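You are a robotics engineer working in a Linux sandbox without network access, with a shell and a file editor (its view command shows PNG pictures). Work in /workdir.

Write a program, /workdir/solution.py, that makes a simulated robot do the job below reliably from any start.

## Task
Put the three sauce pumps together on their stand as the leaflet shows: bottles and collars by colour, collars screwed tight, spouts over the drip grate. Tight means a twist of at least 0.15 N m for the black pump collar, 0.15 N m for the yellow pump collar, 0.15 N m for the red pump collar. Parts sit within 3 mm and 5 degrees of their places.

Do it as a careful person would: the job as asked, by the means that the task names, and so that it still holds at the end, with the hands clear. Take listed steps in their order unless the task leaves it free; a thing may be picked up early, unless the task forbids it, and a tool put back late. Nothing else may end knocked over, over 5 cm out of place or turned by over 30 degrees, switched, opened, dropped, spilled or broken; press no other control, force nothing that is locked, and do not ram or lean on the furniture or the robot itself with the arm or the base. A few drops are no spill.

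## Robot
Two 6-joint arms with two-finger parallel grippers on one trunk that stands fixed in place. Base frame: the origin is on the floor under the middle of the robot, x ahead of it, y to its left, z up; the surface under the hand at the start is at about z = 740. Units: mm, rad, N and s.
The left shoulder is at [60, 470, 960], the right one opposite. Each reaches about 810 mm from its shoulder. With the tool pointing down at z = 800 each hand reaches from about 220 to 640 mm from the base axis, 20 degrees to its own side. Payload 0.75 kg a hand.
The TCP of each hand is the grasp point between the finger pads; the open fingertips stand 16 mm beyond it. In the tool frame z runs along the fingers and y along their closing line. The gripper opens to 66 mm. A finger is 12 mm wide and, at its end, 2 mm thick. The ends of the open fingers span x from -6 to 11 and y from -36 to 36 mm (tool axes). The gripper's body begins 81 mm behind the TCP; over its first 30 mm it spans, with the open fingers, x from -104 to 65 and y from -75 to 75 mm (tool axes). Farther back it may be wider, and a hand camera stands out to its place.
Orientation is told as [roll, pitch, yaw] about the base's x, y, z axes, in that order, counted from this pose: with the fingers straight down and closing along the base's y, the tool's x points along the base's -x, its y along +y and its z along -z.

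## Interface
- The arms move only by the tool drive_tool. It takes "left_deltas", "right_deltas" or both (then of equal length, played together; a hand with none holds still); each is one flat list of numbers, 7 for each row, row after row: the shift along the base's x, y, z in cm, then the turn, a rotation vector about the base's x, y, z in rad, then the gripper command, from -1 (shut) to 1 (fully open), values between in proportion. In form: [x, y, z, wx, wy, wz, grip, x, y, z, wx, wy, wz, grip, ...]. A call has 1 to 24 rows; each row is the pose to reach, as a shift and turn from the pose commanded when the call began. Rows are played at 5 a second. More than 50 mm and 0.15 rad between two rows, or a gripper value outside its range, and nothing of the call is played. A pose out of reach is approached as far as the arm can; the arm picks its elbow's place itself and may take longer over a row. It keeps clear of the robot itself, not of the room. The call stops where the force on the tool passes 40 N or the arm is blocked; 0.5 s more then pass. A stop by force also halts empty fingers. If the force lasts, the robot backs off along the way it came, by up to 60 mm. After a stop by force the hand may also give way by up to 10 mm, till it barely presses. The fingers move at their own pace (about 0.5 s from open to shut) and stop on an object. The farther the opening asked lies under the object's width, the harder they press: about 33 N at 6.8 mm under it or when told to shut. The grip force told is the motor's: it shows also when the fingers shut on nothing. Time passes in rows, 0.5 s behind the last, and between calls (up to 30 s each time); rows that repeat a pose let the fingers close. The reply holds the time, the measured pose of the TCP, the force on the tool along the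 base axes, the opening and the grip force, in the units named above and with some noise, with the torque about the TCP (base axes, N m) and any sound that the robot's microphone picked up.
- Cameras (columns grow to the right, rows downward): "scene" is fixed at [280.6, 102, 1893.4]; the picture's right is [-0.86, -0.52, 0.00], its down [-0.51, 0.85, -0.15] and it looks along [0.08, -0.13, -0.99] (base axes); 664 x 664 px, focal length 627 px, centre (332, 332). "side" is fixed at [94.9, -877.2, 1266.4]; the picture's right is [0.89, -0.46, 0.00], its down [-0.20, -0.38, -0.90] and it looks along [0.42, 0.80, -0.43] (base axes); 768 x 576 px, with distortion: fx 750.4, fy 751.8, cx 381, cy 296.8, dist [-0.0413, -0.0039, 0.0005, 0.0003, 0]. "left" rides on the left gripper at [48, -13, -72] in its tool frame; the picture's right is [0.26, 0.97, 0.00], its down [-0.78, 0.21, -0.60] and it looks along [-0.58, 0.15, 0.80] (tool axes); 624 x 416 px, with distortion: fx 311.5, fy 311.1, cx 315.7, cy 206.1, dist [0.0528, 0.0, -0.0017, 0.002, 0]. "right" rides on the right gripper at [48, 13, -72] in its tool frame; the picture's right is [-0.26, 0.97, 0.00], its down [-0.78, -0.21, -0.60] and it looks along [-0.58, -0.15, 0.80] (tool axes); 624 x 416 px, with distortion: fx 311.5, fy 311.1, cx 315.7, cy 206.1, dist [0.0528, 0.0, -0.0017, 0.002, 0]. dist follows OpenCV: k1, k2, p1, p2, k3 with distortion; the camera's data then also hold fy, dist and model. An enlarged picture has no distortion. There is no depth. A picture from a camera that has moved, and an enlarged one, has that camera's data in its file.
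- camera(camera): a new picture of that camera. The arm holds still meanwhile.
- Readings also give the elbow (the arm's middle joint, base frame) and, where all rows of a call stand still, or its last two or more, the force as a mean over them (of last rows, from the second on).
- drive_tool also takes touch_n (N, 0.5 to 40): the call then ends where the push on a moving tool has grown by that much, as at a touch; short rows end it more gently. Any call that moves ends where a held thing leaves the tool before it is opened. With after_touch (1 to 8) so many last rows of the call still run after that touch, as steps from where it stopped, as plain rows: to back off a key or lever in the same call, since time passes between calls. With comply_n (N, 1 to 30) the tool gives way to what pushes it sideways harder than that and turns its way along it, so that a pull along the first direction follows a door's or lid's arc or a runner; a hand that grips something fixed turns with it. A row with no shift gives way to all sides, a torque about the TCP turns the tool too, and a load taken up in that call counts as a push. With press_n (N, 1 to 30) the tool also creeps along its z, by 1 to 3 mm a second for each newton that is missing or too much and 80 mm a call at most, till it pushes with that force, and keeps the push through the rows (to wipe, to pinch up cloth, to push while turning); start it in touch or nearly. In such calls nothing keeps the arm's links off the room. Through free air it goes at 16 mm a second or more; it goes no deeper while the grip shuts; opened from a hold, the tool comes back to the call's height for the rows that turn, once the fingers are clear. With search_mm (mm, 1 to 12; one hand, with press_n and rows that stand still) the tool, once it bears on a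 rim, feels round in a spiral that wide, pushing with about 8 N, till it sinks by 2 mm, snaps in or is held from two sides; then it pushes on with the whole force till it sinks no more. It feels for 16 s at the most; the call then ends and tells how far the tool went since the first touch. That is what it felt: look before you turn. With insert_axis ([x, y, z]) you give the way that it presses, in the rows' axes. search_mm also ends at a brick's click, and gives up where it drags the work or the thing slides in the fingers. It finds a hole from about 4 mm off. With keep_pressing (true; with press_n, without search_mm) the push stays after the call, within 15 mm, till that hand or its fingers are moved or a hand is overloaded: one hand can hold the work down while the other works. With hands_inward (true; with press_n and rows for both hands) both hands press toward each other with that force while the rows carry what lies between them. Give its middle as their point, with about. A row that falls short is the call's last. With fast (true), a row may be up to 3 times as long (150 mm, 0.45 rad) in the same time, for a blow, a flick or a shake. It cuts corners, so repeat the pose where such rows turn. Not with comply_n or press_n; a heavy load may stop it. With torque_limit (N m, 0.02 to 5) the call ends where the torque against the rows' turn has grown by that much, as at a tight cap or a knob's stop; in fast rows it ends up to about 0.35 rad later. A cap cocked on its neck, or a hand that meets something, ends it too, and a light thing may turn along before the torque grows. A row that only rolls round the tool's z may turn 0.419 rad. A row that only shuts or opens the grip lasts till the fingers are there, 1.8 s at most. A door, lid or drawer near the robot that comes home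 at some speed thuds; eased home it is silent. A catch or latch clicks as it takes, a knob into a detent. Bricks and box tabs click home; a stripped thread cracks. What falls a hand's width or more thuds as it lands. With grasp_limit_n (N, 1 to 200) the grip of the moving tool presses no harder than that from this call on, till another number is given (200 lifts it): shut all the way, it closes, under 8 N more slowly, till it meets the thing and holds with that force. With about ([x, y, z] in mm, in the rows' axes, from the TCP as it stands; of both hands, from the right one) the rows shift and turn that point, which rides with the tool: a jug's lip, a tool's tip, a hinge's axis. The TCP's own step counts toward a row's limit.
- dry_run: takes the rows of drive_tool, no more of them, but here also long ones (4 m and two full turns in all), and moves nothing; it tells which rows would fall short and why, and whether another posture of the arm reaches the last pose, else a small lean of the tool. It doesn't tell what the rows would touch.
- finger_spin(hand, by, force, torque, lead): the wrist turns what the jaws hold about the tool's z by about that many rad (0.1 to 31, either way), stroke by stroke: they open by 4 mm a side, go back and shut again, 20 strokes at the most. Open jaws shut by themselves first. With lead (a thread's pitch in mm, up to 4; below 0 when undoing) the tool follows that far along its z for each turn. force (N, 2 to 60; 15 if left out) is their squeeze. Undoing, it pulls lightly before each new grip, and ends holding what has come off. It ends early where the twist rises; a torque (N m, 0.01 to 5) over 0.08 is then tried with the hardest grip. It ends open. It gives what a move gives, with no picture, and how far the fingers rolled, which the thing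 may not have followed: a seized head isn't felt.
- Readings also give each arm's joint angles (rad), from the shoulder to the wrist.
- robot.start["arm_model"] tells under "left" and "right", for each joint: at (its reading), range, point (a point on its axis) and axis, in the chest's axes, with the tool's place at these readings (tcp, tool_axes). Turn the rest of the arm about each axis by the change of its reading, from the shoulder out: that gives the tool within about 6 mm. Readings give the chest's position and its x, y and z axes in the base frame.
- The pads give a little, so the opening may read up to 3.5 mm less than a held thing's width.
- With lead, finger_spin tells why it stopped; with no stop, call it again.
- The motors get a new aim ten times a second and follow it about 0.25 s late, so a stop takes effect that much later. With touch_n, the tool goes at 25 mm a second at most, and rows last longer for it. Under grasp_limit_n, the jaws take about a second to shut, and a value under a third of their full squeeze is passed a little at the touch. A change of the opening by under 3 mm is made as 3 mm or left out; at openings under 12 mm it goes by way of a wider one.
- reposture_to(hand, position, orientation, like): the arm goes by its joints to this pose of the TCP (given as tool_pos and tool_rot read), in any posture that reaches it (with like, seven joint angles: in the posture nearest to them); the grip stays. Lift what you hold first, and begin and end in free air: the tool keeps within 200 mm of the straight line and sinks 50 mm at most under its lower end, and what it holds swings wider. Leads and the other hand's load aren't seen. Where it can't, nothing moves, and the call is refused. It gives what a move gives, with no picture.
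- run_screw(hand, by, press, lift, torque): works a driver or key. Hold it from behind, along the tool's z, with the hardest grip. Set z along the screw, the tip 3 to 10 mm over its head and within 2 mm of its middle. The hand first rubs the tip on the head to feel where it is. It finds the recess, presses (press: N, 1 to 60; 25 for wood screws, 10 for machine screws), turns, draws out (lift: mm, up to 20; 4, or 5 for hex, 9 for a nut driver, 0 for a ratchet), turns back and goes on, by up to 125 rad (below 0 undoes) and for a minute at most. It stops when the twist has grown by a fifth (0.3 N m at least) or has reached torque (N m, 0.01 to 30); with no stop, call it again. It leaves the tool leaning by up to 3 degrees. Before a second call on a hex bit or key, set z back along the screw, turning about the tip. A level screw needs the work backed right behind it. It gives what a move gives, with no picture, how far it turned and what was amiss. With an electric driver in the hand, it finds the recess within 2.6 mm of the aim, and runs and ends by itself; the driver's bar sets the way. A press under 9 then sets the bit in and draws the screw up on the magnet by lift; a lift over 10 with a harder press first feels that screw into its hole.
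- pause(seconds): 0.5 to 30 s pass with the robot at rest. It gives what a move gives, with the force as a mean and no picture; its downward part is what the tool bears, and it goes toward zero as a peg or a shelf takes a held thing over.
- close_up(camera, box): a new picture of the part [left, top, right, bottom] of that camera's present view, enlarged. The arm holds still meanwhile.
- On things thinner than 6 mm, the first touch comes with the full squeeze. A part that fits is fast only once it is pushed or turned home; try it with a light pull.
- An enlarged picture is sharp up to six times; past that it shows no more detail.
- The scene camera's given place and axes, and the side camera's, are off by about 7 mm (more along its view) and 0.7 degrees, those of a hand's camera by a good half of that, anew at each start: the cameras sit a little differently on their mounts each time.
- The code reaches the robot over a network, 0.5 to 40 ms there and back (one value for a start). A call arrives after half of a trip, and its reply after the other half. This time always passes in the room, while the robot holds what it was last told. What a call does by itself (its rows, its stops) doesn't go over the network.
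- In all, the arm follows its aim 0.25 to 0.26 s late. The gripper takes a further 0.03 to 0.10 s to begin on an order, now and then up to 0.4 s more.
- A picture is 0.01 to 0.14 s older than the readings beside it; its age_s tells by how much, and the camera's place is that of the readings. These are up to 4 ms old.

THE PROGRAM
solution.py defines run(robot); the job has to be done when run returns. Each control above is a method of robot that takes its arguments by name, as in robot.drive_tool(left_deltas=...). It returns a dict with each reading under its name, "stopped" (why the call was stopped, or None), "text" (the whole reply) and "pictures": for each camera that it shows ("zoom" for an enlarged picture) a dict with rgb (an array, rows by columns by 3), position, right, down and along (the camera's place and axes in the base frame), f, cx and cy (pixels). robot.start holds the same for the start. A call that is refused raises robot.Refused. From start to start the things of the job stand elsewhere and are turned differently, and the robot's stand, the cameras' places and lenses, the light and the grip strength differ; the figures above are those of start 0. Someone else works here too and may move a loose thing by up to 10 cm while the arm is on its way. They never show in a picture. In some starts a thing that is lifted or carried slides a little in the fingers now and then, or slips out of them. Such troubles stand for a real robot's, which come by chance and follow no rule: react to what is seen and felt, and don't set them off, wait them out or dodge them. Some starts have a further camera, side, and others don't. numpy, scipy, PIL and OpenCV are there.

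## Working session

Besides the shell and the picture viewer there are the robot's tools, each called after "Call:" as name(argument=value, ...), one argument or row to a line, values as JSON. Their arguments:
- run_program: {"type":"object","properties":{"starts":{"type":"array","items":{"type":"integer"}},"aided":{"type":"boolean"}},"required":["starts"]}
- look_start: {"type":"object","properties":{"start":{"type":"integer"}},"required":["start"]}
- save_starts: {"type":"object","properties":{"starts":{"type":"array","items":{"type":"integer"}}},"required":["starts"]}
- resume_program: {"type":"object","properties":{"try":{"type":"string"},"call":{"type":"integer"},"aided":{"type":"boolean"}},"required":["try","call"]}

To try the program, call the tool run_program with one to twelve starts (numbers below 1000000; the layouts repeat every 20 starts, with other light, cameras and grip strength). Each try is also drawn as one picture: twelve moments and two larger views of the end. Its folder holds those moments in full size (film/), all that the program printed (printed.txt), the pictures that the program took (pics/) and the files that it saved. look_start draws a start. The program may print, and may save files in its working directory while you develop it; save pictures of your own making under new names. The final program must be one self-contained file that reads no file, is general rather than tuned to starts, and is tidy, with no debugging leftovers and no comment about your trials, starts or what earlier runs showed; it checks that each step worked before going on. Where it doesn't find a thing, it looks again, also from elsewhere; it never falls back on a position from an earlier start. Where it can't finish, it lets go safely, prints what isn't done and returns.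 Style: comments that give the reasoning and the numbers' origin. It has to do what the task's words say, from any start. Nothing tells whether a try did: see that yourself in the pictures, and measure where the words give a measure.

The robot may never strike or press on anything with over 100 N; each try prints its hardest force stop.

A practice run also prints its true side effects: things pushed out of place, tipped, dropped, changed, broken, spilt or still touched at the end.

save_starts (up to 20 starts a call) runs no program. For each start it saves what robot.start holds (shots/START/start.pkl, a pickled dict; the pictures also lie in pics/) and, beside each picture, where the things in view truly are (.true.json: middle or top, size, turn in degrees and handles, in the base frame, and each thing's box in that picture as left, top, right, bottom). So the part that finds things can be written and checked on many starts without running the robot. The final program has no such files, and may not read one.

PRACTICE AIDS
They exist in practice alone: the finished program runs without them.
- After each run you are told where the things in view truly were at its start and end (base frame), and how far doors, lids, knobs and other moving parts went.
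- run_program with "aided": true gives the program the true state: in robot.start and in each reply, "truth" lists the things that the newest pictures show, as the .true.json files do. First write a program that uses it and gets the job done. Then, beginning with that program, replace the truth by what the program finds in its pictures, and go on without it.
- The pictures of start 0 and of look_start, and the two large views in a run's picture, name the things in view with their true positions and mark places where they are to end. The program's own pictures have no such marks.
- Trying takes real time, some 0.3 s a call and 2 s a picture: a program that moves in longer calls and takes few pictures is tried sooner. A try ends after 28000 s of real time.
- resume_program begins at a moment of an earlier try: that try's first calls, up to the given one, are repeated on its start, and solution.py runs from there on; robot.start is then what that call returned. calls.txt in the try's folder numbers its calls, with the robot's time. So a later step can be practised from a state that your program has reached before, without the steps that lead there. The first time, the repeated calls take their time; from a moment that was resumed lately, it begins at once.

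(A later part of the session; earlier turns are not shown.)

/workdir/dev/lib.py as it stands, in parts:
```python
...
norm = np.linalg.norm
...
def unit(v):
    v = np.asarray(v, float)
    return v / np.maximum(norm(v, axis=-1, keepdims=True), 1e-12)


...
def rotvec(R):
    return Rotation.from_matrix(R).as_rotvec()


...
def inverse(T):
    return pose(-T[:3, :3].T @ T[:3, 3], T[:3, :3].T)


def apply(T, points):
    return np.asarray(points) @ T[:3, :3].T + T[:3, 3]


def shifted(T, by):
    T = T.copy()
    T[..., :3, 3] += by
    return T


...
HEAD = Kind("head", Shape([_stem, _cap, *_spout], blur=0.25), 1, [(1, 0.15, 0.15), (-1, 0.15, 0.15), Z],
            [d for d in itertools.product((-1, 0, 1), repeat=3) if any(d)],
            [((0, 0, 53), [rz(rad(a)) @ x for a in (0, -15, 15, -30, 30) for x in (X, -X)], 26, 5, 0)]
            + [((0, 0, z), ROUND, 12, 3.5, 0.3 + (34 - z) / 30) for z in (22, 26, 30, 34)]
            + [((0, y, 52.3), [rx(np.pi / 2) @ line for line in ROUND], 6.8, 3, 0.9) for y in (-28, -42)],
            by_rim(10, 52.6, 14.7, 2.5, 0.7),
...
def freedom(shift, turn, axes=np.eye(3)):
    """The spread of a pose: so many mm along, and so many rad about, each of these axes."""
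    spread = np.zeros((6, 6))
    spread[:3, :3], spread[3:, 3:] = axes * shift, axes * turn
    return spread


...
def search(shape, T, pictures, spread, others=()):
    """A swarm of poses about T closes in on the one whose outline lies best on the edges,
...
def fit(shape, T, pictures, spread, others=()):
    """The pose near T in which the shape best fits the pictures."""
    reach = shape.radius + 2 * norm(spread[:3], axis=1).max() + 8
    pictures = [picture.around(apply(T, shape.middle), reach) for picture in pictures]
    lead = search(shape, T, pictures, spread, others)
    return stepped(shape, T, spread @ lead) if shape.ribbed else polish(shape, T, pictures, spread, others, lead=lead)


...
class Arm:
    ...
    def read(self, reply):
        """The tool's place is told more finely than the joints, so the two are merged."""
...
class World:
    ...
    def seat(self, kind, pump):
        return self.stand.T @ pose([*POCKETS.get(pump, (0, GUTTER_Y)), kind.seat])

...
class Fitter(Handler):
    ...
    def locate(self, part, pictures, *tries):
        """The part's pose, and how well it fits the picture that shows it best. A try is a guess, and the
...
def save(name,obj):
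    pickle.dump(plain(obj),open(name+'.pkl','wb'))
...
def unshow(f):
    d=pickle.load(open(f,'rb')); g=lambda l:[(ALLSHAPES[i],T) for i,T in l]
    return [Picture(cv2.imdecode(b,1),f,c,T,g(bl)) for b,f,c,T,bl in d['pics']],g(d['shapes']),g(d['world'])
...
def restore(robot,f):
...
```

Call:
run_program(
  starts=[121,131,132,138,139,127],
  aided=true,
)

```text
start 121: the program ran to its end; ended at 1111 s after 779 calls; force stops 0; side effects: none; picture: runs/055_start121/film.png
truly, at the start (base frame, mm): sauce stand middle [460.0, 23.0, 757.0], turned -9.0 degrees; black sauce bottle middle [591.0, 286.0, 799.0], turned 15.0 degrees; pump barrel middle [618.0, -262.0, 757.0], turned -164.0 degrees; pump spring middle [399.0, -286.0, 759.0], turned 9.0 degrees; pump head middle [337.0, -145.0, 749.0], turned -119.0 degrees; yellow sauce bottle middle [594.0, 181.0, 799.0], turned -147.0 degrees; pump barrel middle [610.0, -159.0, 749.0], turned 73.0 degrees; pump spring middle [456.0, -187.0, 759.0], turned 24.0 degrees; pump head middle [308.0, -239.0, 751.0], turned 42.0 degrees; red sauce bottle middle [638.0, 396.0, 799.0], turned 50.0 degrees; pump barrel middle [542.0, -380.0, 788.0], turned 101.0 degrees; pump spring middle [411.0, -203.0, 759.0], turned -137.0 degrees; pump head middle [429.0, -375.0, 755.0], turned -60.0 degrees; drip gutter middle [426.0, 297.0, 756.0], turned -91.0 degrees; drip grate middle [314.0, 306.0, 756.0], turned 90.0 degrees; black pump collar middle [494.0, 211.0, 760.0], turned -91.0 degrees
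truly, at the end (base frame, mm): sauce stand middle [376.0, 69.0, 757.0], turned -1.0 degrees; black sauce bottle middle [591.0, 286.0, 799.0], turned 15.0 degrees; pump barrel middle [618.0, -262.0, 757.0], turned -164.0 degrees; pump spring middle [399.0, -286.0, 759.0], turned 9.0 degrees; pump head middle [337.0, -145.0, 749.0], turned -119.0 degrees; yellow sauce bottle middle [594.0, 181.0, 799.0], turned -147.0 degrees; pump barrel middle [610.0, -159.0, 749.0], turned 73.0 degrees; pump spring middle [456.0, -187.0, 759.0], turned 24.0 degrees; pump head middle [461.0, 66.0, 869.0], turned -1.0 degrees; red sauce bottle middle [462.0, 97.0, 797.0], turned -1.0 degrees; pump barrel middle [461.0, 96.0, 804.0], turned -94.0 degrees; pump spring middle [462.0, 96.0, 829.0], turned 26.0 degrees; pump head middle [429.0, -375.0, 755.0], turned -60.0 degrees; drip gutter middle [426.0, 297.0, 756.0], turned -91.0 degrees; drip grate middle [314.0, 306.0, 756.0], turned 90.0 degrees; black pump collar middle [494.0, 211.0, 760.0], turned -91.0 degrees
fit_part: the stand is not where it was seen
fit_part: the fingers slipped off the collar
fit_part: the fingers slipped off the collar
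fit_part: the red bottle is not where it was

start 131: the program ran to its end; ended at 746 s after 541 calls; force stops 0; side effects: none; picture: runs/055_start131/film.png
truly, at the start (base frame, mm): sauce stand middle [500.0, -10.0, 757.0], turned -90.0 degrees; black sauce bottle middle [586.0, 307.0, 799.0], turned -99.0 degrees; pump barrel middle [593.0, -388.0, 757.0], turned -4.0 degrees; pump spring middle [357.0, -138.0, 751.0], turned -159.0 degrees; pump head middle [494.0, -193.0, 750.0], turned 11.0 degrees; yellow sauce bottle middle [551.0, 198.0, 799.0], turned 41.0 degrees; pump barrel middle [613.0, -187.0, 757.0], turned -32.0 degrees; pump spring middle [296.0, -186.0, 751.0], turned -83.0 degrees; pump head middle [455.0, -310.0, 777.0], turned -90.0 degrees; red sauce bottle middle [562.0, 384.0, 799.0], turned -91.0 degrees; pump barrel middle [542.0, -385.0, 788.0], turned 125.0 degrees; pump spring middle [454.0, -176.0, 759.0], turned -113.0 degrees; pump head middle [455.0, -395.0, 777.0], turned -90.0 degrees; drip gutter middle [405.0, 302.0, 756.0], turned -91.0 degrees; drip grate middle [338.0, 303.0, 758.0], turned -91.0 degrees; black pump collar middle [474.0, 216.0, 760.0], turned -91.0 degrees
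truly, at the end (base frame, mm): sauce stand middle [577.0, 1.0, 757.0], turned -91.0 degrees; black sauce bottle middle [586.0, 307.0, 799.0], turned -99.0 degrees; pump barrel middle [596.0, -384.0, 757.0], turned -4.0 degrees; pump spring middle [417.0, -514.0, 751.0], turned 126.0 degrees; pump head middle [674.0, -517.0, 747.0], turned 100.0 degrees; yellow sauce bottle middle [551.0, 198.0, 799.0], turned 41.0 degrees; pump barrel middle [615.0, -186.0, 757.0], turned -31.0 degrees; pump spring middle [296.0, -186.0, 751.0], turned -83.0 degrees; pump head middle [455.0, -310.0, 776.0], turned -89.0 degrees; red sauce bottle middle [562.0, 384.0, 799.0], turned -91.0 degrees; pump barrel middle [543.0, -382.0, 788.0], turned 124.0 degrees; pump spring middle [473.0, -496.0, 751.0], turned 82.0 degrees; pump head middle [456.0, -395.0, 776.0], turned -90.0 degrees; drip gutter middle [405.0, 302.0, 756.0], turned -91.0 degrees; drip grate middle [338.0, 303.0, 758.0], turned -91.0 degrees; black pump collar middle [474.0, 216.0, 760.0], turned -91.0 degrees
fit_part: the fingers shut to 0.0 mm on the stand, not to 29.0
fit_part: the stand is not where it was seen
fit_part: no hand can take the spring as it lies
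fit_part: no hand can take the spring as it lies
fit_part: no hand can take the spring as it lies
fit_part: the fingers shut to 15.0 mm on the stand, not to 29.0
fit_part: no hand can draw the stand nearer
fit_part: no hand can draw the stand nearer
fit_part: no hand can draw the stand nearer
fit_part: no hand can draw the stand nearer
fit_part: no hand can draw the stand nearer
fit_part: the fingers are held back 11 mm before the stand
fit_part: the fingers shut to 15.0 mm on the stand, not to 29.0
fit_part: the fingers shut to 15.0 mm on the stand, not to 29.0
fit_part: the fingers shut to 15.0 mm on the stand, not to 29.0
fit_part: no hand can draw the stand nearer

start 132: the program ran to its end; ended at 977 s after 696 calls; force stops 0; side effects: none; picture: runs/055_start132/film.png
truly, at the start (base frame, mm): sauce stand middle [492.0, -12.0, 757.0], turned 23.0 degrees; black sauce bottle middle [565.0, 290.0, 799.0], turned -90.0 degrees; pump barrel middle [654.0, -387.0, 753.0], turned -97.0 degrees; pump spring middle [297.0, -224.0, 746.0], turned -90.0 degrees; pump head middle [404.0, -188.0, 750.0], turned 159.0 degrees; yellow sauce bottle middle [661.0, 257.0, 795.0], turned 21.0 degrees; pump barrel middle [634.0, -276.0, 752.0], turned -42.0 degrees; pump spring middle [336.0, -406.0, 759.0], turned -22.0 degrees; pump head middle [430.0, -319.0, 755.0], turned -76.0 degrees; red sauce bottle middle [648.0, 408.0, 795.0], turned -177.0 degrees; pump barrel middle [654.0, -320.0, 753.0], turned 124.0 degrees; pump spring middle [320.0, -348.0, 759.0], turned 150.0 degrees; pump head middle [428.0, -382.0, 755.0], turned 102.0 degrees; drip gutter middle [410.0, 290.0, 756.0], turned -90.0 degrees; drip grate middle [343.0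, 290.0, 758.0], turned -90.0 degrees; black pump collar middle [480.0, 205.0, 760.0], turned -90.0 degrees
truly, at the end (base frame, mm): sauce stand middle [391.0, 41.0, 757.0], turned 19.0 degrees; black sauce bottle middle [565.0, 290.0, 799.0], turned -90.0 degrees; pump barrel middle [461.0, 95.0, 804.0], turned 104.0 degrees; pump spring middle [297.0, -224.0, 746.0], turned -90.0 degrees; pump head middle [404.0, -188.0, 750.0], turned 159.0 degrees; yellow sauce bottle middle [661.0, 257.0, 795.0], turned 21.0 degrees; pump barrel middle [634.0, -276.0, 752.0], turned -42.0 degrees; pump spring middle [337.0, -406.0, 759.0], turned -22.0 degrees; pump head middle [430.0, -319.0, 755.0], turned -76.0 degrees; red sauce bottle middle [461.0, 95.0, 797.0], turned 109.0 degrees; pump barrel middle [654.0, -320.0, 753.0], turned 124.0 degrees; pump spring middle [461.0, 95.0, 829.0], turned 13.0 degrees; pump head middle [471.0, 67.0, 869.0], turned 20.0 degrees; drip gutter middle [410.0, 290.0, 756.0], turned -90.0 degrees; drip grate middle [343.0, 290.0, 758.0], turned -90.0 degrees; black pump collar middle [480.0, 205.0, 760.0], turned -90.0 degrees

start 138: the program ran to its end; ended at 1089 s after 748 calls; force stops 0; side effects: none; picture: runs/055_start138/film.png
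truly, at the start (base frame, mm): sauce stand middle [484.0, 14.0, 757.0], turned 18.0 degrees; black sauce bottle middle [697.0, 341.0, 767.0], turned -89.0 degrees; pump barrel middle [625.0, -410.0, 757.0], turned -148.0 degrees; pump spring middle [308.0, -218.0, 759.0], turned 10.0 degrees; pump head middle [401.0, -386.0, 757.0], turned -108.0 degrees; yellow sauce bottle middle [565.0, 245.0, 799.0], turned 150.0 degrees; pump barrel middle [544.0, -150.0, 749.0], turned 69.0 degrees; pump spring middle [392.0, -131.0, 751.0], turned -16.0 degrees; pump head middle [317.0, -331.0, 753.0], turned 57.0 degrees; red sauce bottle middle [562.0, 389.0, 799.0], turned -89.0 degrees; pump barrel middle [661.0, -339.0, 749.0], turned 7.0 degrees; pump spring middle [477.0, -165.0, 751.0], turned 117.0 degrees; pump head middle [449.0, -282.0, 755.0], turned -174.0 degrees; drip gutter middle [409.0, 300.0, 756.0], turned -89.0 degrees; drip grate middle [342.0, 299.0, 758.0], turned -89.0 degrees; black pump collar middle [473.0, 177.0, 760.0], turned -59.0 degrees
truly, at the end (base frame, mm): sauce stand middle [406.0, 47.0, 757.0], turned 19.0 degrees; black sauce bottle middle [697.0, 341.0, 767.0], turned -89.0 degrees; pump barrel middle [478.0, 101.0, 804.0], turned -167.0 degrees; pump spring middle [478.0, 101.0, 829.0], turned 132.0 degrees; pump head middle [401.0, -386.0, 757.0], turned -108.0 degrees; yellow sauce bottle middle [565.0, 245.0, 799.0], turned 150.0 degrees; pump barrel middle [544.0, -150.0, 749.0], turned 69.0 degrees; pump spring middle [392.0, -131.0, 751.0], turned -16.0 degrees; pump head middle [317.0, -331.0, 753.0], turned 57.0 degrees; red sauce bottle middle [477.0, 101.0, 797.0], turned -161.0 degrees; pump barrel middle [661.0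, -339.0, 749.0], turned 7.0 degrees; pump spring middle [398.0, 137.0, 746.0], turned 66.0 degrees; pump head middle [486.0, 72.0, 869.0], turned 16.0 degrees; drip gutter middle [409.0, 300.0, 756.0], turned -89.0 degrees; drip grate middle [342.0, 299.0, 758.0], turned -89.0 degrees; black pump collar middle [473.0, 177.0, 760.0], turned -59.0 degrees
fit_part: the spring has not stayed where it was put

start 139: the program ran to its end; ended at 1184 s after 723 calls; force stops 0; side effects: none; picture: runs/055_start139/film.png
truly, at the start (base frame, mm): sauce stand middle [419.0, 148.0, 757.0], turned -35.0 degrees; black sauce bottle middle [654.0, 431.0, 795.0], turned 56.0 degrees; pump barrel middle [646.0, -191.0, 753.0], turned 82.0 degrees; pump spring middle [389.0, -15.0, 751.0], turned -7.0 degrees; pump head middle [487.0, -60.0, 755.0], turned -144.0 degrees; yellow sauce bottle middle [563.0, 357.0, 799.0], turned -87.0 degrees; pump barrel middle [641.0, -114.0, 753.0], turned 131.0 degrees; pump spring middle [316.0, -209.0, 759.0], turned 85.0 degrees; pump head middle [413.0, -49.0, 753.0], turned -178.0 degrees; red sauce bottle middle [776.0, 496.0, 791.0], turned -59.0 degrees; pump barrel middle [636.0, -36.0, 749.0], turned -12.0 degrees; pump spring middle [292.0, -265.0, 751.0], turned -171.0 degrees; pump head middle [455.0, -245.0, 777.0], turned -90.0 degrees; drip gutter middle [404.0, 435.0, 756.0], turned -87.0 degrees; drip grate middle [337.0, 432.0, 758.0], turned -87.0 degrees; black pump collar middle [478.0, 353.0, 760.0], turned -87.0 degrees
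truly, at the end (base frame, mm): sauce stand middle [419.0, 148.0, 757.0], turned -35.0 degrees; black sauce bottle middle [654.0, 431.0, 795.0], turned 56.0 degrees; pump barrel middle [506.0, 123.0, 804.0], turned 140.0 degrees; pump spring middle [389.0, -15.0, 751.0], turned -7.0 degrees; pump head middle [487.0, -60.0, 755.0], turned -145.0 degrees; yellow sauce bottle middle [563.0, 357.0, 799.0], turned -87.0 degrees; pump barrel middle [641.0, -114.0, 753.0], turned 131.0 degrees; pump spring middle [507.0, 124.0, 829.0], turned -162.0 degrees; pump head middle [412.0, -49.0, 753.0], turned -178.0 degrees; red sauce bottle middle [506.0, 123.0, 797.0], turned -35.0 degrees; pump barrel middle [636.0, -36.0, 749.0], turned -12.0 degrees; pump spring middle [292.0, -265.0, 751.0], turned -171.0 degrees; pump head middle [486.0, 101.0, 868.0], turned -41.0 degrees; drip gutter middle [404.0, 435.0, 756.0], turned -87.0 degrees; drip grate middle [337.0, 432.0, 758.0], turned -87.0 degrees; black pump collar middle [478.0, 353.0, 760.0], turned -87.0 degrees
fit_part: the head is not where it was seen

start 127: the program ran to its end; ended at 1001 s after 664 calls; force stops 0; side effects: none; picture: runs/055_start127/film.png
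truly, at the start (base frame, mm): sauce stand middle [453.0, 87.0, 757.0], turned -23.0 degrees; black sauce bottle middle [542.0, 404.0, 799.0], turned 83.0 degrees; pump barrel middle [505.0, -98.0, 756.0], turned -37.0 degrees; pump spring middle [263.0, -48.0, 751.0], turned 119.0 degrees; pump head middle [406.0, -201.0, 755.0], turned 168.0 degrees; yellow sauce bottle middle [539.0, 312.0, 799.0], turned -52.0 degrees; pump barrel middle [506.0, -116.0, 767.0], turned 152.0 degrees; pump spring middle [338.0, -66.0, 751.0], turned 82.0 degrees; pump head middle [303.0, -245.0, 756.0], turned 104.0 degrees; red sauce bottle middle [565.0, 486.0, 799.0], turned -136.0 degrees; pump barrel middle [568.0, -175.0, 757.0], turned -176.0 degrees; pump spring middle [379.0, -105.0, 759.0], turned -14.0 degrees; pump head middle [395.0, -348.0, 752.0], turned -34.0 degrees; drip gutter middle [354.0, 412.0, 756.0], turned -92.0 degrees; drip grate middle [287.0, 414.0, 758.0], turned -92.0 degrees; black pump collar middle [364.0, 265.0, 757.0], turned 80.0 degrees
truly, at the end (base frame, mm): sauce stand middle [390.0, 80.0, 757.0], turned -22.0 degrees; black sauce bottle middle [542.0, 404.0, 799.0], turned 83.0 degrees; pump barrel middle [505.0, -98.0, 756.0], turned -37.0 degrees; pump spring middle [479.0, 75.0, 829.0], turned 154.0 degrees; pump head middle [406.0, -201.0, 755.0], turned 168.0 degrees; yellow sauce bottle middle [539.0, 312.0, 799.0], turned -52.0 degrees; pump barrel middle [506.0, -116.0, 767.0], turned 152.0 degrees; pump spring middle [338.0, -66.0, 751.0], turned 82.0 degrees; pump head middle [467.0, 47.0, 869.0], turned -25.0 degrees; red sauce bottle middle [479.0, 74.0, 797.0], turned -112.0 degrees; pump barrel middle [479.0, 74.0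, 804.0], turned 127.0 degrees; pump spring middle [379.0, -105.0, 759.0], turned -14.0 degrees; pump head middle [395.0, -348.0, 752.0], turned -34.0 degrees; drip gutter middle [354.0, 412.0, 756.0], turned -92.0 degrees; drip grate middle [287.0, 414.0, 758.0], turned -92.0 degrees; black pump collar middle [364.0, 265.0, 757.0], turned 80.0 degrees
fit_part: the fingers are held back 12 mm before the stand
```

```bash
cd /workdir; for r in runs/055_*; do echo == $r; grep -a " X snap" $r/log.txt | sed -E 's/^\[[^]]*\] X snap//' | awk '{printf "%s ;", $0} END {print ""}' | sed -E 's/ +/ /g; s/\[ ?-?[0-9.]+ +(-?[0-9.]+) +-?[0-9.]+ ?\]/m\1/g' | cut -c1-900; grep -a -E " X (cap|wait|failed)" $r/log.txt | sed -E 's/ +/ /g' | cut -c1-240; done
```

```text
== runs/055_start121
0 ([-1.0, -0.0], 0, -104.0, []) ; 0 1 m4.58 ([0.0, -0.0], 0, -104.0, []) ; 0 -1 m-3.19 ([0.0, -0.0], 0, -104.0, []) ; 0 1 m5.32 ([1.0, 0.0], 0, -103.0, []) ; 0 1 m4.24 ([1.0, 1.0], 0, -92.0, []) ; 0 -1 m-3.36 ([0.0, -0.0], 0, -95.0, []) ; 0 -1 m-3.63 ([1.0, 0.0], 0, -94.0, []) ; 0 1 m4.5 ([0.0, -1.0], 0, -94.0, []) ; 0 -1 m-2.71 ([1.0, 0.0], 0, -94.0, []) ;0 ([1.0, 0.0], 0, -94.0, []) ; 1 1 m2.02 ([1.0, 0.0], 0, -94.0, []) ; 1 -1 m-3.3 ([1.0, 0.0], 0, -94.0, []) ; 1 1 m2.32 ([1.0, 0.0], 0, -96.0, []) ; 1 1 m1.55 ([1.0, 0.0], 0, -95.0, []) ; 1 -1 m-3.23 ([0.0, -0.0], 0, -95.0, []) ; 1 -1 m-2.4 ([0.0, -0.0], 0, -95.0, []) ; 1 1 m2.2 ([0.0, -0.0], 0, -95.0, []) ; 1 -1 m-2.54 ([-0.0, 1.0], 0, -93.0, []) ;
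[679 t910 c112] X cap shift 8 25.3 moved [-0.74 5.85 0.61] [-0.12 -0.17 -0.03] saw 0.76 [ 1.31 -2.08 3.95] [3.51 1.83 0.26] before (4, -1.0) held 2 (2, -1.0) after (3, 0.0)
[694 t923 c112] X cap pitch 5 25.3 moved [ 1.64 4.28 -0.67] [-4.92 -0.07 0.06] saw 0.79 [ 0.96 -1.93 3.97] [3.4 1.68 0.69] before (3, 0.0) held 0 (2, -1.0) after (3, -1.0)
[709 t935 c113] X cap shift 8 25.3 moved [0.83 6.1 0.41] [-0.03 -0.03 -0.04] saw 0.78 [ 0.48 -1.96 4.08] [3.24 0.35 0.11] before (3, -1.0) held 1 (2, -1.0) after (3, -2.0)
[723 t946 c113] X cap shift 2.5 25.3 moved [0.19 0.61 0.19] [-0.01 -0.17 -0. ] saw 0.8 [ 0.15 -1.74 4. ] [ 2.99 -0.31 -0.46] before (3, -2.0) held 0 (2, -1.0) after (3, -1.0)
[739 t958 c113] X cap shift 8 25.3 moved [0.36 6.07 0.51] [-0.12 -0.16 -0.04] saw 0.78 [ 0.97 -2.39 2.92] [ 3.56 0.54 -0.13] before (3, -1.0) held 2 (2, -2.0) after (3, -2.0)
[752 t968 c113] X cap pitch 7 25.3 moved [-0.35 5.87 -0.46] [-7.04 -0.38 0.08] saw 0.8 [ 0.43 -1.8 4.22] [ 3.04 -0.16 -0.83] before (3, -2.0) held 0 (5, -1.0) after (3, -1.0)
[766 t980 c114] X cap pitch 3 25.3 moved [ 0.27 2.52 -0.09] [-2.96 -0.17 0.08] saw 0.79 [ 1.01 -2.22 4.41] [3.69 1.25 0.24] before (3, -1.0) held 0 (1, -1.0) after (3, -1.0)
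[768 t1010 c114] X wait ([-1.0, -1.0], 0, -94.0, (3, -1.0))
[770 t1040 c114] X wait ([-1.0, -1.0], 0, -94.0, (3, -1.0))
[772 t1071 c114] X wait ([-1.0, -1.0], 0, -94.0, (3, -1.0))
[774 t1102 c114] X wait ([-1.0, -1.0], 0, -94.0, (3, -1.0))
== runs/055_start127
0 ([-0.0, -0.0], 0, 127.0, []) ; 0 1 m0.88 ([0.4, -0.9], 0, 127.0, []) ; 0 -1 m-2.51 ([0.4, -0.9], 0, 127.0, []) ; 0 1 m2.99 ([-0.9, -0.4], 0, 128.0, []) ; 0 1 m4.55 ([0.4, -0.9], 0, 128.0, []) ; 0 -1 m-3.63 ([-0.0, -0.0], 0, 128.0, []) ; 0 -1 m-3.21 ([-0.4, 0.9], 0, 128.0, []) ; 0 1 m4.95 ([-0.9, -0.4], 0, 127.0, []) ; 0 -1 m-3.5 ([0.4, -0.9], 0, 128.0, []) ;0 ([0.4, -0.9], 0, 128.0, []) ; 1 1 m0.62 ([-0.0, -0.0], 0, 128.0, []) ; 1 -1 m-1.22 ([-0.9, -0.4], 0, 128.0, []) ; 1 1 m0.51 ([-0.0, -0.0], 0, 128.0, []) ; 1 1 m0.6 ([-0.0, -0.0], 0, 128.0, []) ; 1 -1 m-1.65 ([0.4, -0.9], 0, 128.0, []) ; 1 -1 m-1.8 ([0.4, -0.9], 0, 128.0, []) ; 1 1 m0.47 ([-0.0, -0.0], 0, 127.0, []) ; 1 -1 m-1.22 ([-0.0, -0.0], 0, 127.0, []) ;
[559 t796 c91] X cap shift 8 25.7 moved [0.15 6.35 0.18] [ 0.01 0.1 -0.12] saw 0.67 [ 0.81 -1.56 1.83] [ 2.75 0.97 -0.71] before (4, -22.0) held 1 (2, -24.0) after (4, -24.0)
[574 t808 c91] X cap pitch 5 25.7 moved [ 0.62 3.96 -0.5 ] [-5.11 0.25 -0.18] saw 0.67 [ 0.25 -1.91 1.95] [ 3.08 -0.31 -2.29] before (4, -24.0) held 0 (1, -25.0) after (2, -25.0)
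[590 t822 c92] X cap shift 8 25.7 moved [-0.68 5.92 0.48] [ 0. -0.05 -0. ] saw 0.69 [ 0.26 -0.98 2.18] [ 1.86 -0.79 -2.72] before (2, -25.0) held 1 (3, -26.0) after (4, -26.0)
[604 t833 c92] X cap shift 2.5 26.0 moved [-0.62 1.26 0.09] [ 0.01 -0.07 -0.11] saw 0.65 [-0.1 -1.59 2.09] [ 2.86 -1.69 -3.94] before (4, -26.0) held 0 (2, -26.0) after (4, -26.0)
[620 t845 c92] X cap shift 8 25.4 moved [-0.68 6.77 0.17] [ 0.01 0.08 -0.11] saw 0.66 [-0.16 -1.56 2.09] [ 2.09 -2.49 -4.74] before (4, -26.0) held 2 (3, -28.0) after (4, -27.0)
[636 t857 c92] X cap pitch 7 25.7 moved [-0.08 5.56 -0.25] [-6.74 -0.29 -0.03] saw 0.67 [ 0.2 -1.82 2.36] [ 2.51 -0.66 -5.15] before (4, -27.0) held 0 (3, -26.0) after (4, -26.0)
[651 t869 c93] X cap pitch 3 25.4 moved [-0.13 1.86 -0.03] [-2.94 -0.17 -0.07] saw 0.7 [ 0.61 -1.74 2.33] [ 3.09 0.27 -3.63] before (4, -26.0) held 0 (2, -25.0) after (1, -25.0)
[653 t900 c93] X wait ([-0.0, -0.0], 0, 127.0, (1, -25.0))
[655 t930 c93] X wait ([-0.0, -0.0], 0, 127.0, (1, -25.0))
[657 t961 c93] X wait ([-0.0, -0.0], 0, 127.0, (1, -25.0))
[659 t991 c93] X wait ([-0.0, -0.0], 0, 127.0, (1, -25.0))
== runs/055_start131

== runs/055_start132
0 ([0.0, -0.0], 0, 104.0, []) ; 0 1 m2.64 ([0.0, -0.0], 0, 103.0, []) ; 0 -1 m-4.78 ([0.0, -0.0], 0, 103.0, []) ; 0 1 m1.47 ([0.9, -0.3], 0, 103.0, []) ; 0 1 m2.54 ([0.9, -0.3], 0, 104.0, []) ; 0 -1 m-4.17 ([0.3, 0.9], 0, 104.0, []) ; 0 -1 m-3.83 ([-0.6, 1.3], 0, 104.0, []) ; 0 1 m3.81 ([0.0, -0.0], 0, 104.0, []) ; 0 -1 m-4.58 ([-0.6, 1.3], 0, 104.0, []) ;0 ([-0.6, 1.3], 0, 104.0, []) ; 1 1 m2.94 ([-0.3, -0.9], 0, 103.0, []) ; 1 -1 m-2.89 ([0.0, -0.0], 0, 103.0, []) ; 1 1 m2.56 ([-1.3, -0.6], 0, 102.0, []) ; 1 1 m1.07 ([-1.3, -0.6], 0, 102.0, []) ; 1 -1 m-3.89 ([0.0, -0.0], 0, 102.0, []) ; 1 -1 m-2.66 ([0.0, -0.0], 0, 102.0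, []) ; 1 1 m2.66 ([0.9, -0.3], 0, 103.0, []) ; 1 -1 m-2.37 ([0.0, -0.0], 0, 103.0, []) ;
[593 t774 c98] X cap shift 8 25.6 moved [-1.34 7.67 0.01] [-0.12 -0.02 -0. ] saw 0.77 [ 0.98 -1.67 2.07] [2.87 1.22 0.47] before (3, 20.0) held 2 (2, 19.0) after (3, 19.0)
[609 t787 c98] X cap pitch 5 25.2 moved [ 0.47 3.88 -0.64] [-5.01 -0.02 -0. ] saw 0.78 [ 0.54 -1.92 2.15] [ 2.94 0.12 -0.38] before (3, 19.0) held 0 (1, 19.0) after (3, 19.0)
[624 t799 c99] X cap shift 8 25.2 moved [-0.83 8.23 0.11] [-0.12 -0.01 0.11] saw 0.8 [ 0.09 -1.64 2. ] [ 2.61 -0.76 -0.14] before (3, 19.0) held 2 (3, 19.0) after (3, 19.0)
[639 t811 c99] X cap shift 2.5 24.8 moved [-0.01 1.91 -0.12] [-0.02 -0.08 0.03] saw 0.79 [ 0.61 -1.73 2.15] [2.64 0.14 0.12] before (3, 19.0) held 1 (2, 19.0) after (3, 19.0)
[654 t822 c99] X cap shift 8 24.5 moved [0.87 7.97 0.4 ] [-0.04 -0.02 -0.03] saw 0.79 [ 0.39 -1.93 2.01] [2.91 0.02 0.11] before (3, 19.0) held 2 (2, 19.0) after (3, 19.0)
[667 t833 c99] X cap pitch 7 24.8 moved [ 0.47 5.96 -0.67] [-6.93 0.08 0.12] saw 0.81 [ 0.21 -1.9 1.98] [ 2.97 -0.05 0.38] before (3, 19.0) held 0 (3, 19.0) after (3, 20.0)
[683 t846 c100] X cap pitch 3 24.8 moved [-0.33 1.7 -0.4 ] [-2.81 -0.01 -0.16] saw 0.82 [ 0.47 -1.81 1.94] [2.88 0.12 0.92] before (3, 20.0) held 0 (0, 20.0) after (1, 20.0)
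[685 t876 c100] X wait ([0.0, -0.0], 0, 104.0, (1, 20.0))
[687 t907 c100] X wait ([0.0, -0.0], 0, 104.0, (1, 20.0))
[689 t937 c100] X wait ([0.0, -0.0], 0, 104.0, (1, 20.0))
[691 t968 c100] X wait ([0.0, -0.0], 0, 104.0, (1, 20.0))
== runs/055_start138
0 ([0.0, -0.0], 0, -166.0, []) ; 0 1 m2.72 ([-0.3, -0.9], 0, -166.0, []) ; 0 -1 m-2.53 ([0.0, -0.0], 0, -166.0, []) ; 0 1 m3.4 ([0.9, -0.3], 0, -167.0, []) ; 0 1 m5.12 ([0.9, -0.3], 0, -167.0, []) ; 0 -1 m-2.33 ([0.0, -0.0], 0, -167.0, []) ; 0 -1 m-5.04 ([0.3, 0.9], 0, -168.0, []) ; 0 1 m1.12 ([0.9, -0.3], 0, -168.0, []) ; 0 -1 m-4.84 ([0.0, -0.0], 0, -167.0, []) ;0 ([0.0, -0.0], 0, -167.0, []) ; 1 1 m3.95 ([0.0, -0.0], 0, -167.0, []) ; 1 -1 m-2.29 ([-0.3, -0.9], 0, -167.0, []) ; 1 1 m1.43 ([-0.9, 0.3], 0, -167.0, []) ; 1 1 m3.7 ([0.9, -0.3], 0, -166.0, []) ; 1 -1 m-1.45 ([0.0, -0.0], 0, -166.0, []) ; 1 -1 m-3.7 ([0.0, -0.0], 0, -166.0, []) ; 1 1 m2.12 ([0.0, -0.0], 0, -166.0, []) ; 1 -1 m-4.46 ([0.0, -0.0], 0, -167.0, []) ;
[640 t878 c104] X cap shift 8 24.8 moved [-0.04 7.55 0.81] [-0.02 -0.01 -0.18] saw 0.77 [-0.33 -2.19 1.06] [ 3.06 -0.24 1.57] before (3, 20.0) held 1 (5, 18.0) after (3, 18.0)
[655 t891 c104] X cap pitch 5 25.2 moved [0.1 3.76 0.05] [-4.88 0. -0.22] saw 0.78 [-0.01 -2.22 1.06] [ 3.07 -0.02 -0.68] before (3, 18.0) held 0 (2, 18.0) after (3, 18.0)
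[671 t904 c104] X cap shift 8 25.2 moved [-0.17 6.51 0.31] [ 0.02 0.05 -0.11] saw 0.76 [ 0.52 -1.86 1.64] [ 2.94 -0.05 -0.86] before (3, 18.0) held 1 (2, 17.0) after (3, 17.0)
[687 t918 c104] X cap shift 2.5 25.2 moved [0.47 1.32 0.71] [-0.1 0.06 -0.11] saw 0.76 [ 0.47 -1.88 1.95] [ 2.8 -0.19 -1.73] before (3, 17.0) held 1 (2, 16.0) after (3, 16.0)
[704 t932 c105] X cap shift 8 25.2 moved [1.41 8.65 1. ] [ 0.04 0.09 -0.07] saw 0.76 [ 0.24 -1.91 1.79] [ 2.77 -0.72 -2.12] before (3, 16.0) held 2 (5, 15.0) after (3, 14.0)
[719 t944 c105] X cap pitch 7 25.2 moved [ 0.39 3.93 -0.46] [-6.9 -0.02 0.08] saw 0.71 [-0.03 -2.08 1.7 ] [ 2.84 -1.32 -4.21] before (3, 14.0) held 0 (2, 16.0) after (3, 16.0)
[735 t958 c105] X cap pitch 3 24.8 moved [0.59 1.35 0.45] [-3.01 -0.24 -0.1 ] saw 0.75 [-0.03 -2.18 1.01] [ 3.04 -0.44 -2.52] before (3, 16.0) held 0 (2, 16.0) after (3, 16.0)
[737 t989 c105] X wait ([0.9, -0.3], 0, -167.0, (3, 16.0))
[739 t1019 c105] X wait ([0.9, -0.3], 0, -167.0, (3, 16.0))
[741 t1050 c105] X wait ([0.9, -0.3], 0, -167.0, (3, 16.0))
[743 t1080 c105] X wait ([0.9, -0.3], 0, -167.0, (3, 16.0))
== runs/055_start139
0 ([0.0, -0.0], 0, 146.0, []) ; 0 1 m4.62 ([0.8, 0.6], 0, 142.0, []) ; 0 -1 m-1.86 ([0.0, -0.0], 0, 142.0, []) ; 0 1 m1.99 ([0.0, -0.0], 0, 141.0, []) ; 0 1 m3.2 ([0.6, -0.8], 0, 142.0, []) ; 0 -1 m-1.44 ([0.8, 0.6], 0, 141.0, []) ; 0 -1 m-2.82 ([0.0, -0.0], 0, 141.0, []) ; 0 1 m2.05 ([-0.8, -0.6], 0, 141.0, []) ; 0 -1 m-2.64 ([0.8, 0.6], 0, 141.0, []) ;0 ([0.8, 0.6], 0, 141.0, []) ; 1 1 m1.9 ([0.0, -0.0], 0, 140.0, []) ; 1 -1 m-0.15 ([0.6, -0.8], 0, 140.0, []) ; 1 1 m2.29 ([0.6, -0.8], 0, 140.0, []) ; 1 1 m2.18 ([0.6, -0.8], 0, 140.0, []) ; 1 -1 m-2.27 ([-0.6, 0.8], 0, 140.0, []) ; 1 -1 m-0.89 ([-0.6, 0.8], 0, 140.0, []) ; 1 1 m1.38 ([0.0, -0.0], 0, 140.0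, []) ; 1 -1 m-0.54 ([0.0, -0.0], 0, 140.0, []) ;
[620 t981 c119] X cap shift 8 25.7 moved [-0.44 5.18 -0.52] [-0.22 0.15 -0.17] saw 0.74 [ 0.21 -1.79 1.9 ] [3.51 0.3 0.36] before (4, -34.0) held 1 (2, -36.0) after (4, -36.0)
[634 t992 c119] X cap pitch 5 25.7 moved [0.14 3.01 0.05] [-4.91 0.01 -0.07] saw 0.75 [ 0.49 -2.18 2.39] [ 3.52 -0.26 -1.64] before (4, -36.0) held 0 (2, -36.0) after (1, -36.0)
[649 t1003 c119] X cap shift 8 25.3 moved [0.38 5.24 0.19] [-0.22 -0.06 -0.22] saw 0.73 [ 0.09 -0.54 2.66] [ 0.54 -1.16 -1.64] before (1, -36.0) held 1 (4, -38.0) after (4, -38.0)
[665 t1016 c119] X cap shift 2.5 25.3 moved [-0.11 1.38 -0.01] [-0.22 0.03 -0.11] saw 0.73 [-0.09 -1.94 2.53] [ 3.08 -1.99 -3.14] before (4, -38.0) held 0 (3, -39.0) after (4, -39.0)
[679 t1027 c120] X cap shift 8 25.3 moved [ 0.3 5.33 -0.12] [-0.18 0.01 -0.23] saw 0.73 [-0.15 -1.83 2.46] [ 2.93 -2.62 -4.29] before (4, -39.0) held 1 (3, -41.0) after (4, -41.0)
[694 t1039 c120] X cap pitch 7 25.5 moved [-0.72 4.66 0.31] [-6.88 0.1 -0.12] saw 0.68 [-0.42 -1.61 1.97] [ 2.59 -4.59 -6.48] before (4, -41.0) held 0 (2, -41.0) after (1, -41.0)
[710 t1052 c120] X cap pitch 3 25.5 moved [ 0.34 2.13 -0.53] [-3.21 -0.16 -0.15] saw 0.69 [ 0.24 -0.48 1.96] [ 0.34 -3.57 -6.32] before (1, -41.0) held 0 (2, -42.0) after (4, -41.0)
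[712 t1082 c120] X wait ([0.0, -0.0], 0, 140.0, (4, -41.0))
[714 t1113 c120] X wait ([0.0, -0.0], 0, 140.0, (4, -41.0))
[716 t1143 c121] X wait ([0.0, -0.0], 0, 140.0, (4, -41.0))
[718 t1174 c121] X wait ([0.0, -0.0], 0, 140.0, (4, -41.0))
```

```bash
cd /workdir; cat > dev/b7.py <<'E'
from off import *
import re
rows=[]
for run in sorted(glob.glob('/workdir/runs/05[45]_*')):
    st=[s for s in sorted(glob.glob(run+'/state/*')) if 'head-' in s]
    if not st: continue
    job,_=restore(None,st[-1]); w=job.world; n0=int(os.path.basename(st[-1])[:4])
    head=[p for p in w.parts if p.kind is HEAD and p.fitted][0]; seat=w.seat(HEAD,head.pump)
    L=open(run+'/log.txt').read().split('\n'); tr=[]
    for l in L:
        if 'LEVER' in l and (m:=re.search(r"'p head', \[[^]]*\], (\d+)",l)): tr.append((int(l[1:].split()[0]),int(m.group(1)),'after'))
        if ' X cap' in l: tr.append((int(l[1:].split()[0]),int(re.search(r'before \((\d+)',l).group(1)),'before'))
    o=[]
    for f in sorted(glob.glob(run+'/show/*locate.pkl')):
        k=int(os.path.basename(f)[:4])
        if k<n0: continue
        pics,shapes,world=unshow(f)
        t=[x[1] for x in tr if x[2]=='after' and x[0]<=k][-1:] or [x[1] for x in tr if x[2]=='before' and x[0]>=k][:1]
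        T=fit(HEAD.shape,shifted(seat,Z*2),pics,freedom([2,2,2],[0.1,0.1,0.1]))
        M=inverse(seat)@T; c=apply(M,Z*53)-Z*53; r=np.degrees(rotvec(M[:3,:3]))
        e=apply(inverse(seat),pics[0].eye)-Z*53
        flat=c-e*c[2]/e[2]
        rows.append([int(run[-3:]),t[0],*c,*r,*flat[:2],*unit(e)[:2]])
        o.append('%d: p%.1f r%.1f c(%.1f,%.1f,%.1f)'%(t[0],r[0],r[1],*c))
    print(run[-12:],'eye',np.round(e),' | '.join(o[:4]),flush=True)
rows=np.array(rows); np.save('/workdir/dev/tilt.npy',rows)
for t in range(7):
    v=rows[rows[:,1]==t]
    if len(v): print(t,len(v),'pitch %.2f±%.2f'%(v[:,5].mean(),v[:,5].std()),'cy %.2f±%.2f'%(v[:,3].mean(),v[:,3].std()),'|c| %.2f±%.2f'%(norm(v[:,2:4],axis=1).mean(),norm(v[:,2:4],axis=1).std()),'|r| %.2f±%.2f'%(norm(v[:,5:7],axis=1).mean(),norm(v[:,5:7],axis=1).std()),'flat %.2f±%.2f'%(v[:,9].mean(),v[:,9].std()))
E
cd dev; python3 b7.py | cut -c1-220
```

```text
054_start120 eye [ 12. -45. 110.] 4: p3.9 r-2.6 c(-1.5,-3.2,4.9) | 4: p4.6 r-0.4 c(-0.1,-3.4,5.1) | 3: p3.6 r-0.1 c(-0.1,-2.9,4.8) | 4: p4.4 r-0.3 c(0.2,-3.4,4.9)
054_start121 eye [-13.  57. 106.] 3: p3.1 r0.9 c(1.1,-1.8,2.3) | 4: p3.1 r1.3 c(1.4,-1.7,2.3) | 3: p2.7 r0.8 c(1.0,-1.5,2.4) | 4: p3.2 r3.1 c(2.4,-1.8,2.1)
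054_start124 eye [ 21. -53.  98.] 4: p2.7 r-1.6 c(-0.3,-3.1,3.2) | 5: p3.6 r-1.2 c(-0.9,-3.5,3.2) | 6: p3.0 r-3.6 c(-2.1,-3.5,3.1) | 5: p4.1 r0.4 c(-0.2,-3.4,3.3)
054_start126 eye [-21.  61. 104.] 3: p3.3 r-0.4 c(-0.5,-2.1,1.4) | 3: p3.3 r-0.5 c(-0.8,-2.2,0.8) | 3: p3.2 r-0.5 c(-0.1,-2.2,1.5) | 3: p3.3 r-0.4 c(-0.9,-2.3,0.2)
054_start127 eye [-22.  51.  98.] 5: p4.0 r-0.4 c(-0.8,-1.8,2.2) | 5: p3.8 r-0.7 c(-0.9,-1.7,2.3) | 4: p3.6 r-0.6 c(-0.4,-1.5,2.5) | 5: p3.8 r-2.3 c(-1.5,-1.7,2.4)
054_start131 eye [-13. -56. 107.] 3: p1.8 r2.2 c(1.7,-3.4,2.3) | 5: p3.4 r0.1 c(0.4,-4.5,2.5) | 6: p3.1 r0.3 c(0.6,-4.6,2.3) | 6: p3.5 r-0.3 c(0.4,-4.7,2.4)
054_start132 eye [-15.  53.  97.] 3: p2.6 r-0.7 c(0.1,-1.5,2.2) | 3: p2.8 r-0.2 c(-0.3,-1.6,1.9) | 3: p2.8 r0.0 c(-0.3,-1.5,2.1) | 3: p2.8 r0.9 c(0.1,-1.7,2.0)
054_start133 eye [ 16. -42. 106.] 5: p4.8 r0.1 c(0.2,-3.9,4.8) | 6: p4.2 r-2.0 c(-0.4,-3.6,4.7) | 5: p3.5 r-1.2 c(-0.1,-3.4,4.5) | 6: p2.8 r-6.3 c(-1.5,-3.0,4.3)
054_start134 eye [14. 51. 91.] 3: p2.8 r-0.6 c(-0.1,-0.7,4.0) | 3: p2.4 r0.1 c(0.7,-0.5,3.9) | 2: p1.9 r2.2 c(1.1,-0.6,3.5) | 3: p2.8 r0.4 c(0.7,-0.4,4.1)
054_start136 eye [-21. -55.  94.] 5: p4.0 r-0.5 c(-0.7,-4.1,3.5) | 5: p4.3 r-1.7 c(-0.9,-4.0,3.5) | 5: p4.3 r-0.3 c(-0.0,-4.1,3.3) | 5: p5.0 r-3.4 c(-1.2,-4.1,3.7)
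054_start138 eye [-21.  59. 100.] 1: p1.1 r0.3 c(0.5,-0.6,2.7) | 3: p2.2 r2.0 c(1.0,-1.2,2.9) | 3: p2.4 r1.8 c(1.5,-1.4,2.7) | 3: p2.2 r2.1 c(1.4,-1.2,2.6)
054_start139 eye [-28.  46. 107.] 2: p0.5 r-1.6 c(-1.1,0.0,2.1) | 2: p1.6 r-1.0 c(-0.5,-0.5,2.3) | 2: p1.3 r-1.4 c(-0.6,-0.5,2.0) | 2: p1.4 r-0.8 c(-0.2,-0.5,2.4)
055_start121 eye [-13.  53. 106.] 4: p3.5 r1.5 c(1.3,-2.1,3.9) | 3: p3.4 r1.4 c(1.0,-1.9,4.0) | 3: p3.3 r-0.4 c(0.5,-1.9,4.1) | 3: p3.0 r-0.5 c(0.2,-1.7,4.0)
055_start127 eye [-25.  54.  97.] 4: p2.7 r0.9 c(0.8,-1.5,1.9) | 4: p3.3 r0.0 c(0.2,-1.8,2.1) | 2: p1.8 r-0.1 c(0.2,-0.9,2.3) | 4: p3.0 r0.1 c(-0.2,-1.5,2.4)
055_start132 eye [-13.  53.  97.] 3: p2.9 r0.8 c(1.0,-1.6,2.2) | 3: p2.9 r0.0 c(0.5,-1.9,2.2) | 3: p2.6 r-0.9 c(0.1,-1.6,2.1) | 3: p2.6 r-0.0 c(0.6,-1.7,2.2)
055_start138 eye [-19.  59. 101.] 3: p3.0 r-0.2 c(-0.3,-2.1,1.2) | 3: p3.0 r0.1 c(-0.0,-2.2,1.2) | 3: p2.9 r-0.0 c(0.5,-1.8,1.8) | 3: p2.8 r-0.1 c(0.4,-1.8,2.1)
055_start139 eye [-23.  47. 108.] 4: p3.6 r0.5 c(0.2,-1.7,2.1) | 4: p3.5 r0.4 c(0.5,-2.1,2.5) | 1: p0.6 r-0.8 c(0.1,-0.5,2.7) | 4: p3.2 r-1.0 c(-0.1,-1.9,2.7)
1 3 pitch 0.76±0.25 cy -0.53±0.06 |c| 0.61±0.13 |r| 1.20±0.21 flat -1.75±0.29
2 6 pitch 1.43±0.48 cy -0.51±0.28 |c| 0.91±0.24 |r| 1.99±0.44 flat -1.66±0.53
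3 38 pitch 2.89±0.39 cy -1.80±0.55 |c| 1.94±0.53 |r| 3.02±0.29 flat -2.94±0.60
4 19 pitch 3.28±0.55 cy -2.05±0.67 |c| 2.21±0.70 |r| 3.53±0.62 flat -2.62±0.77
5 12 pitch 4.05±0.47 cy -3.36±0.97 |c| 3.47±0.88 |r| 4.26±0.66 flat -2.23±0.58
6 5 pitch 3.32±0.47 cy -3.88±0.67 |c| 4.08±0.55 |r| 4.56±1.31 flat -2.30±0.93
```

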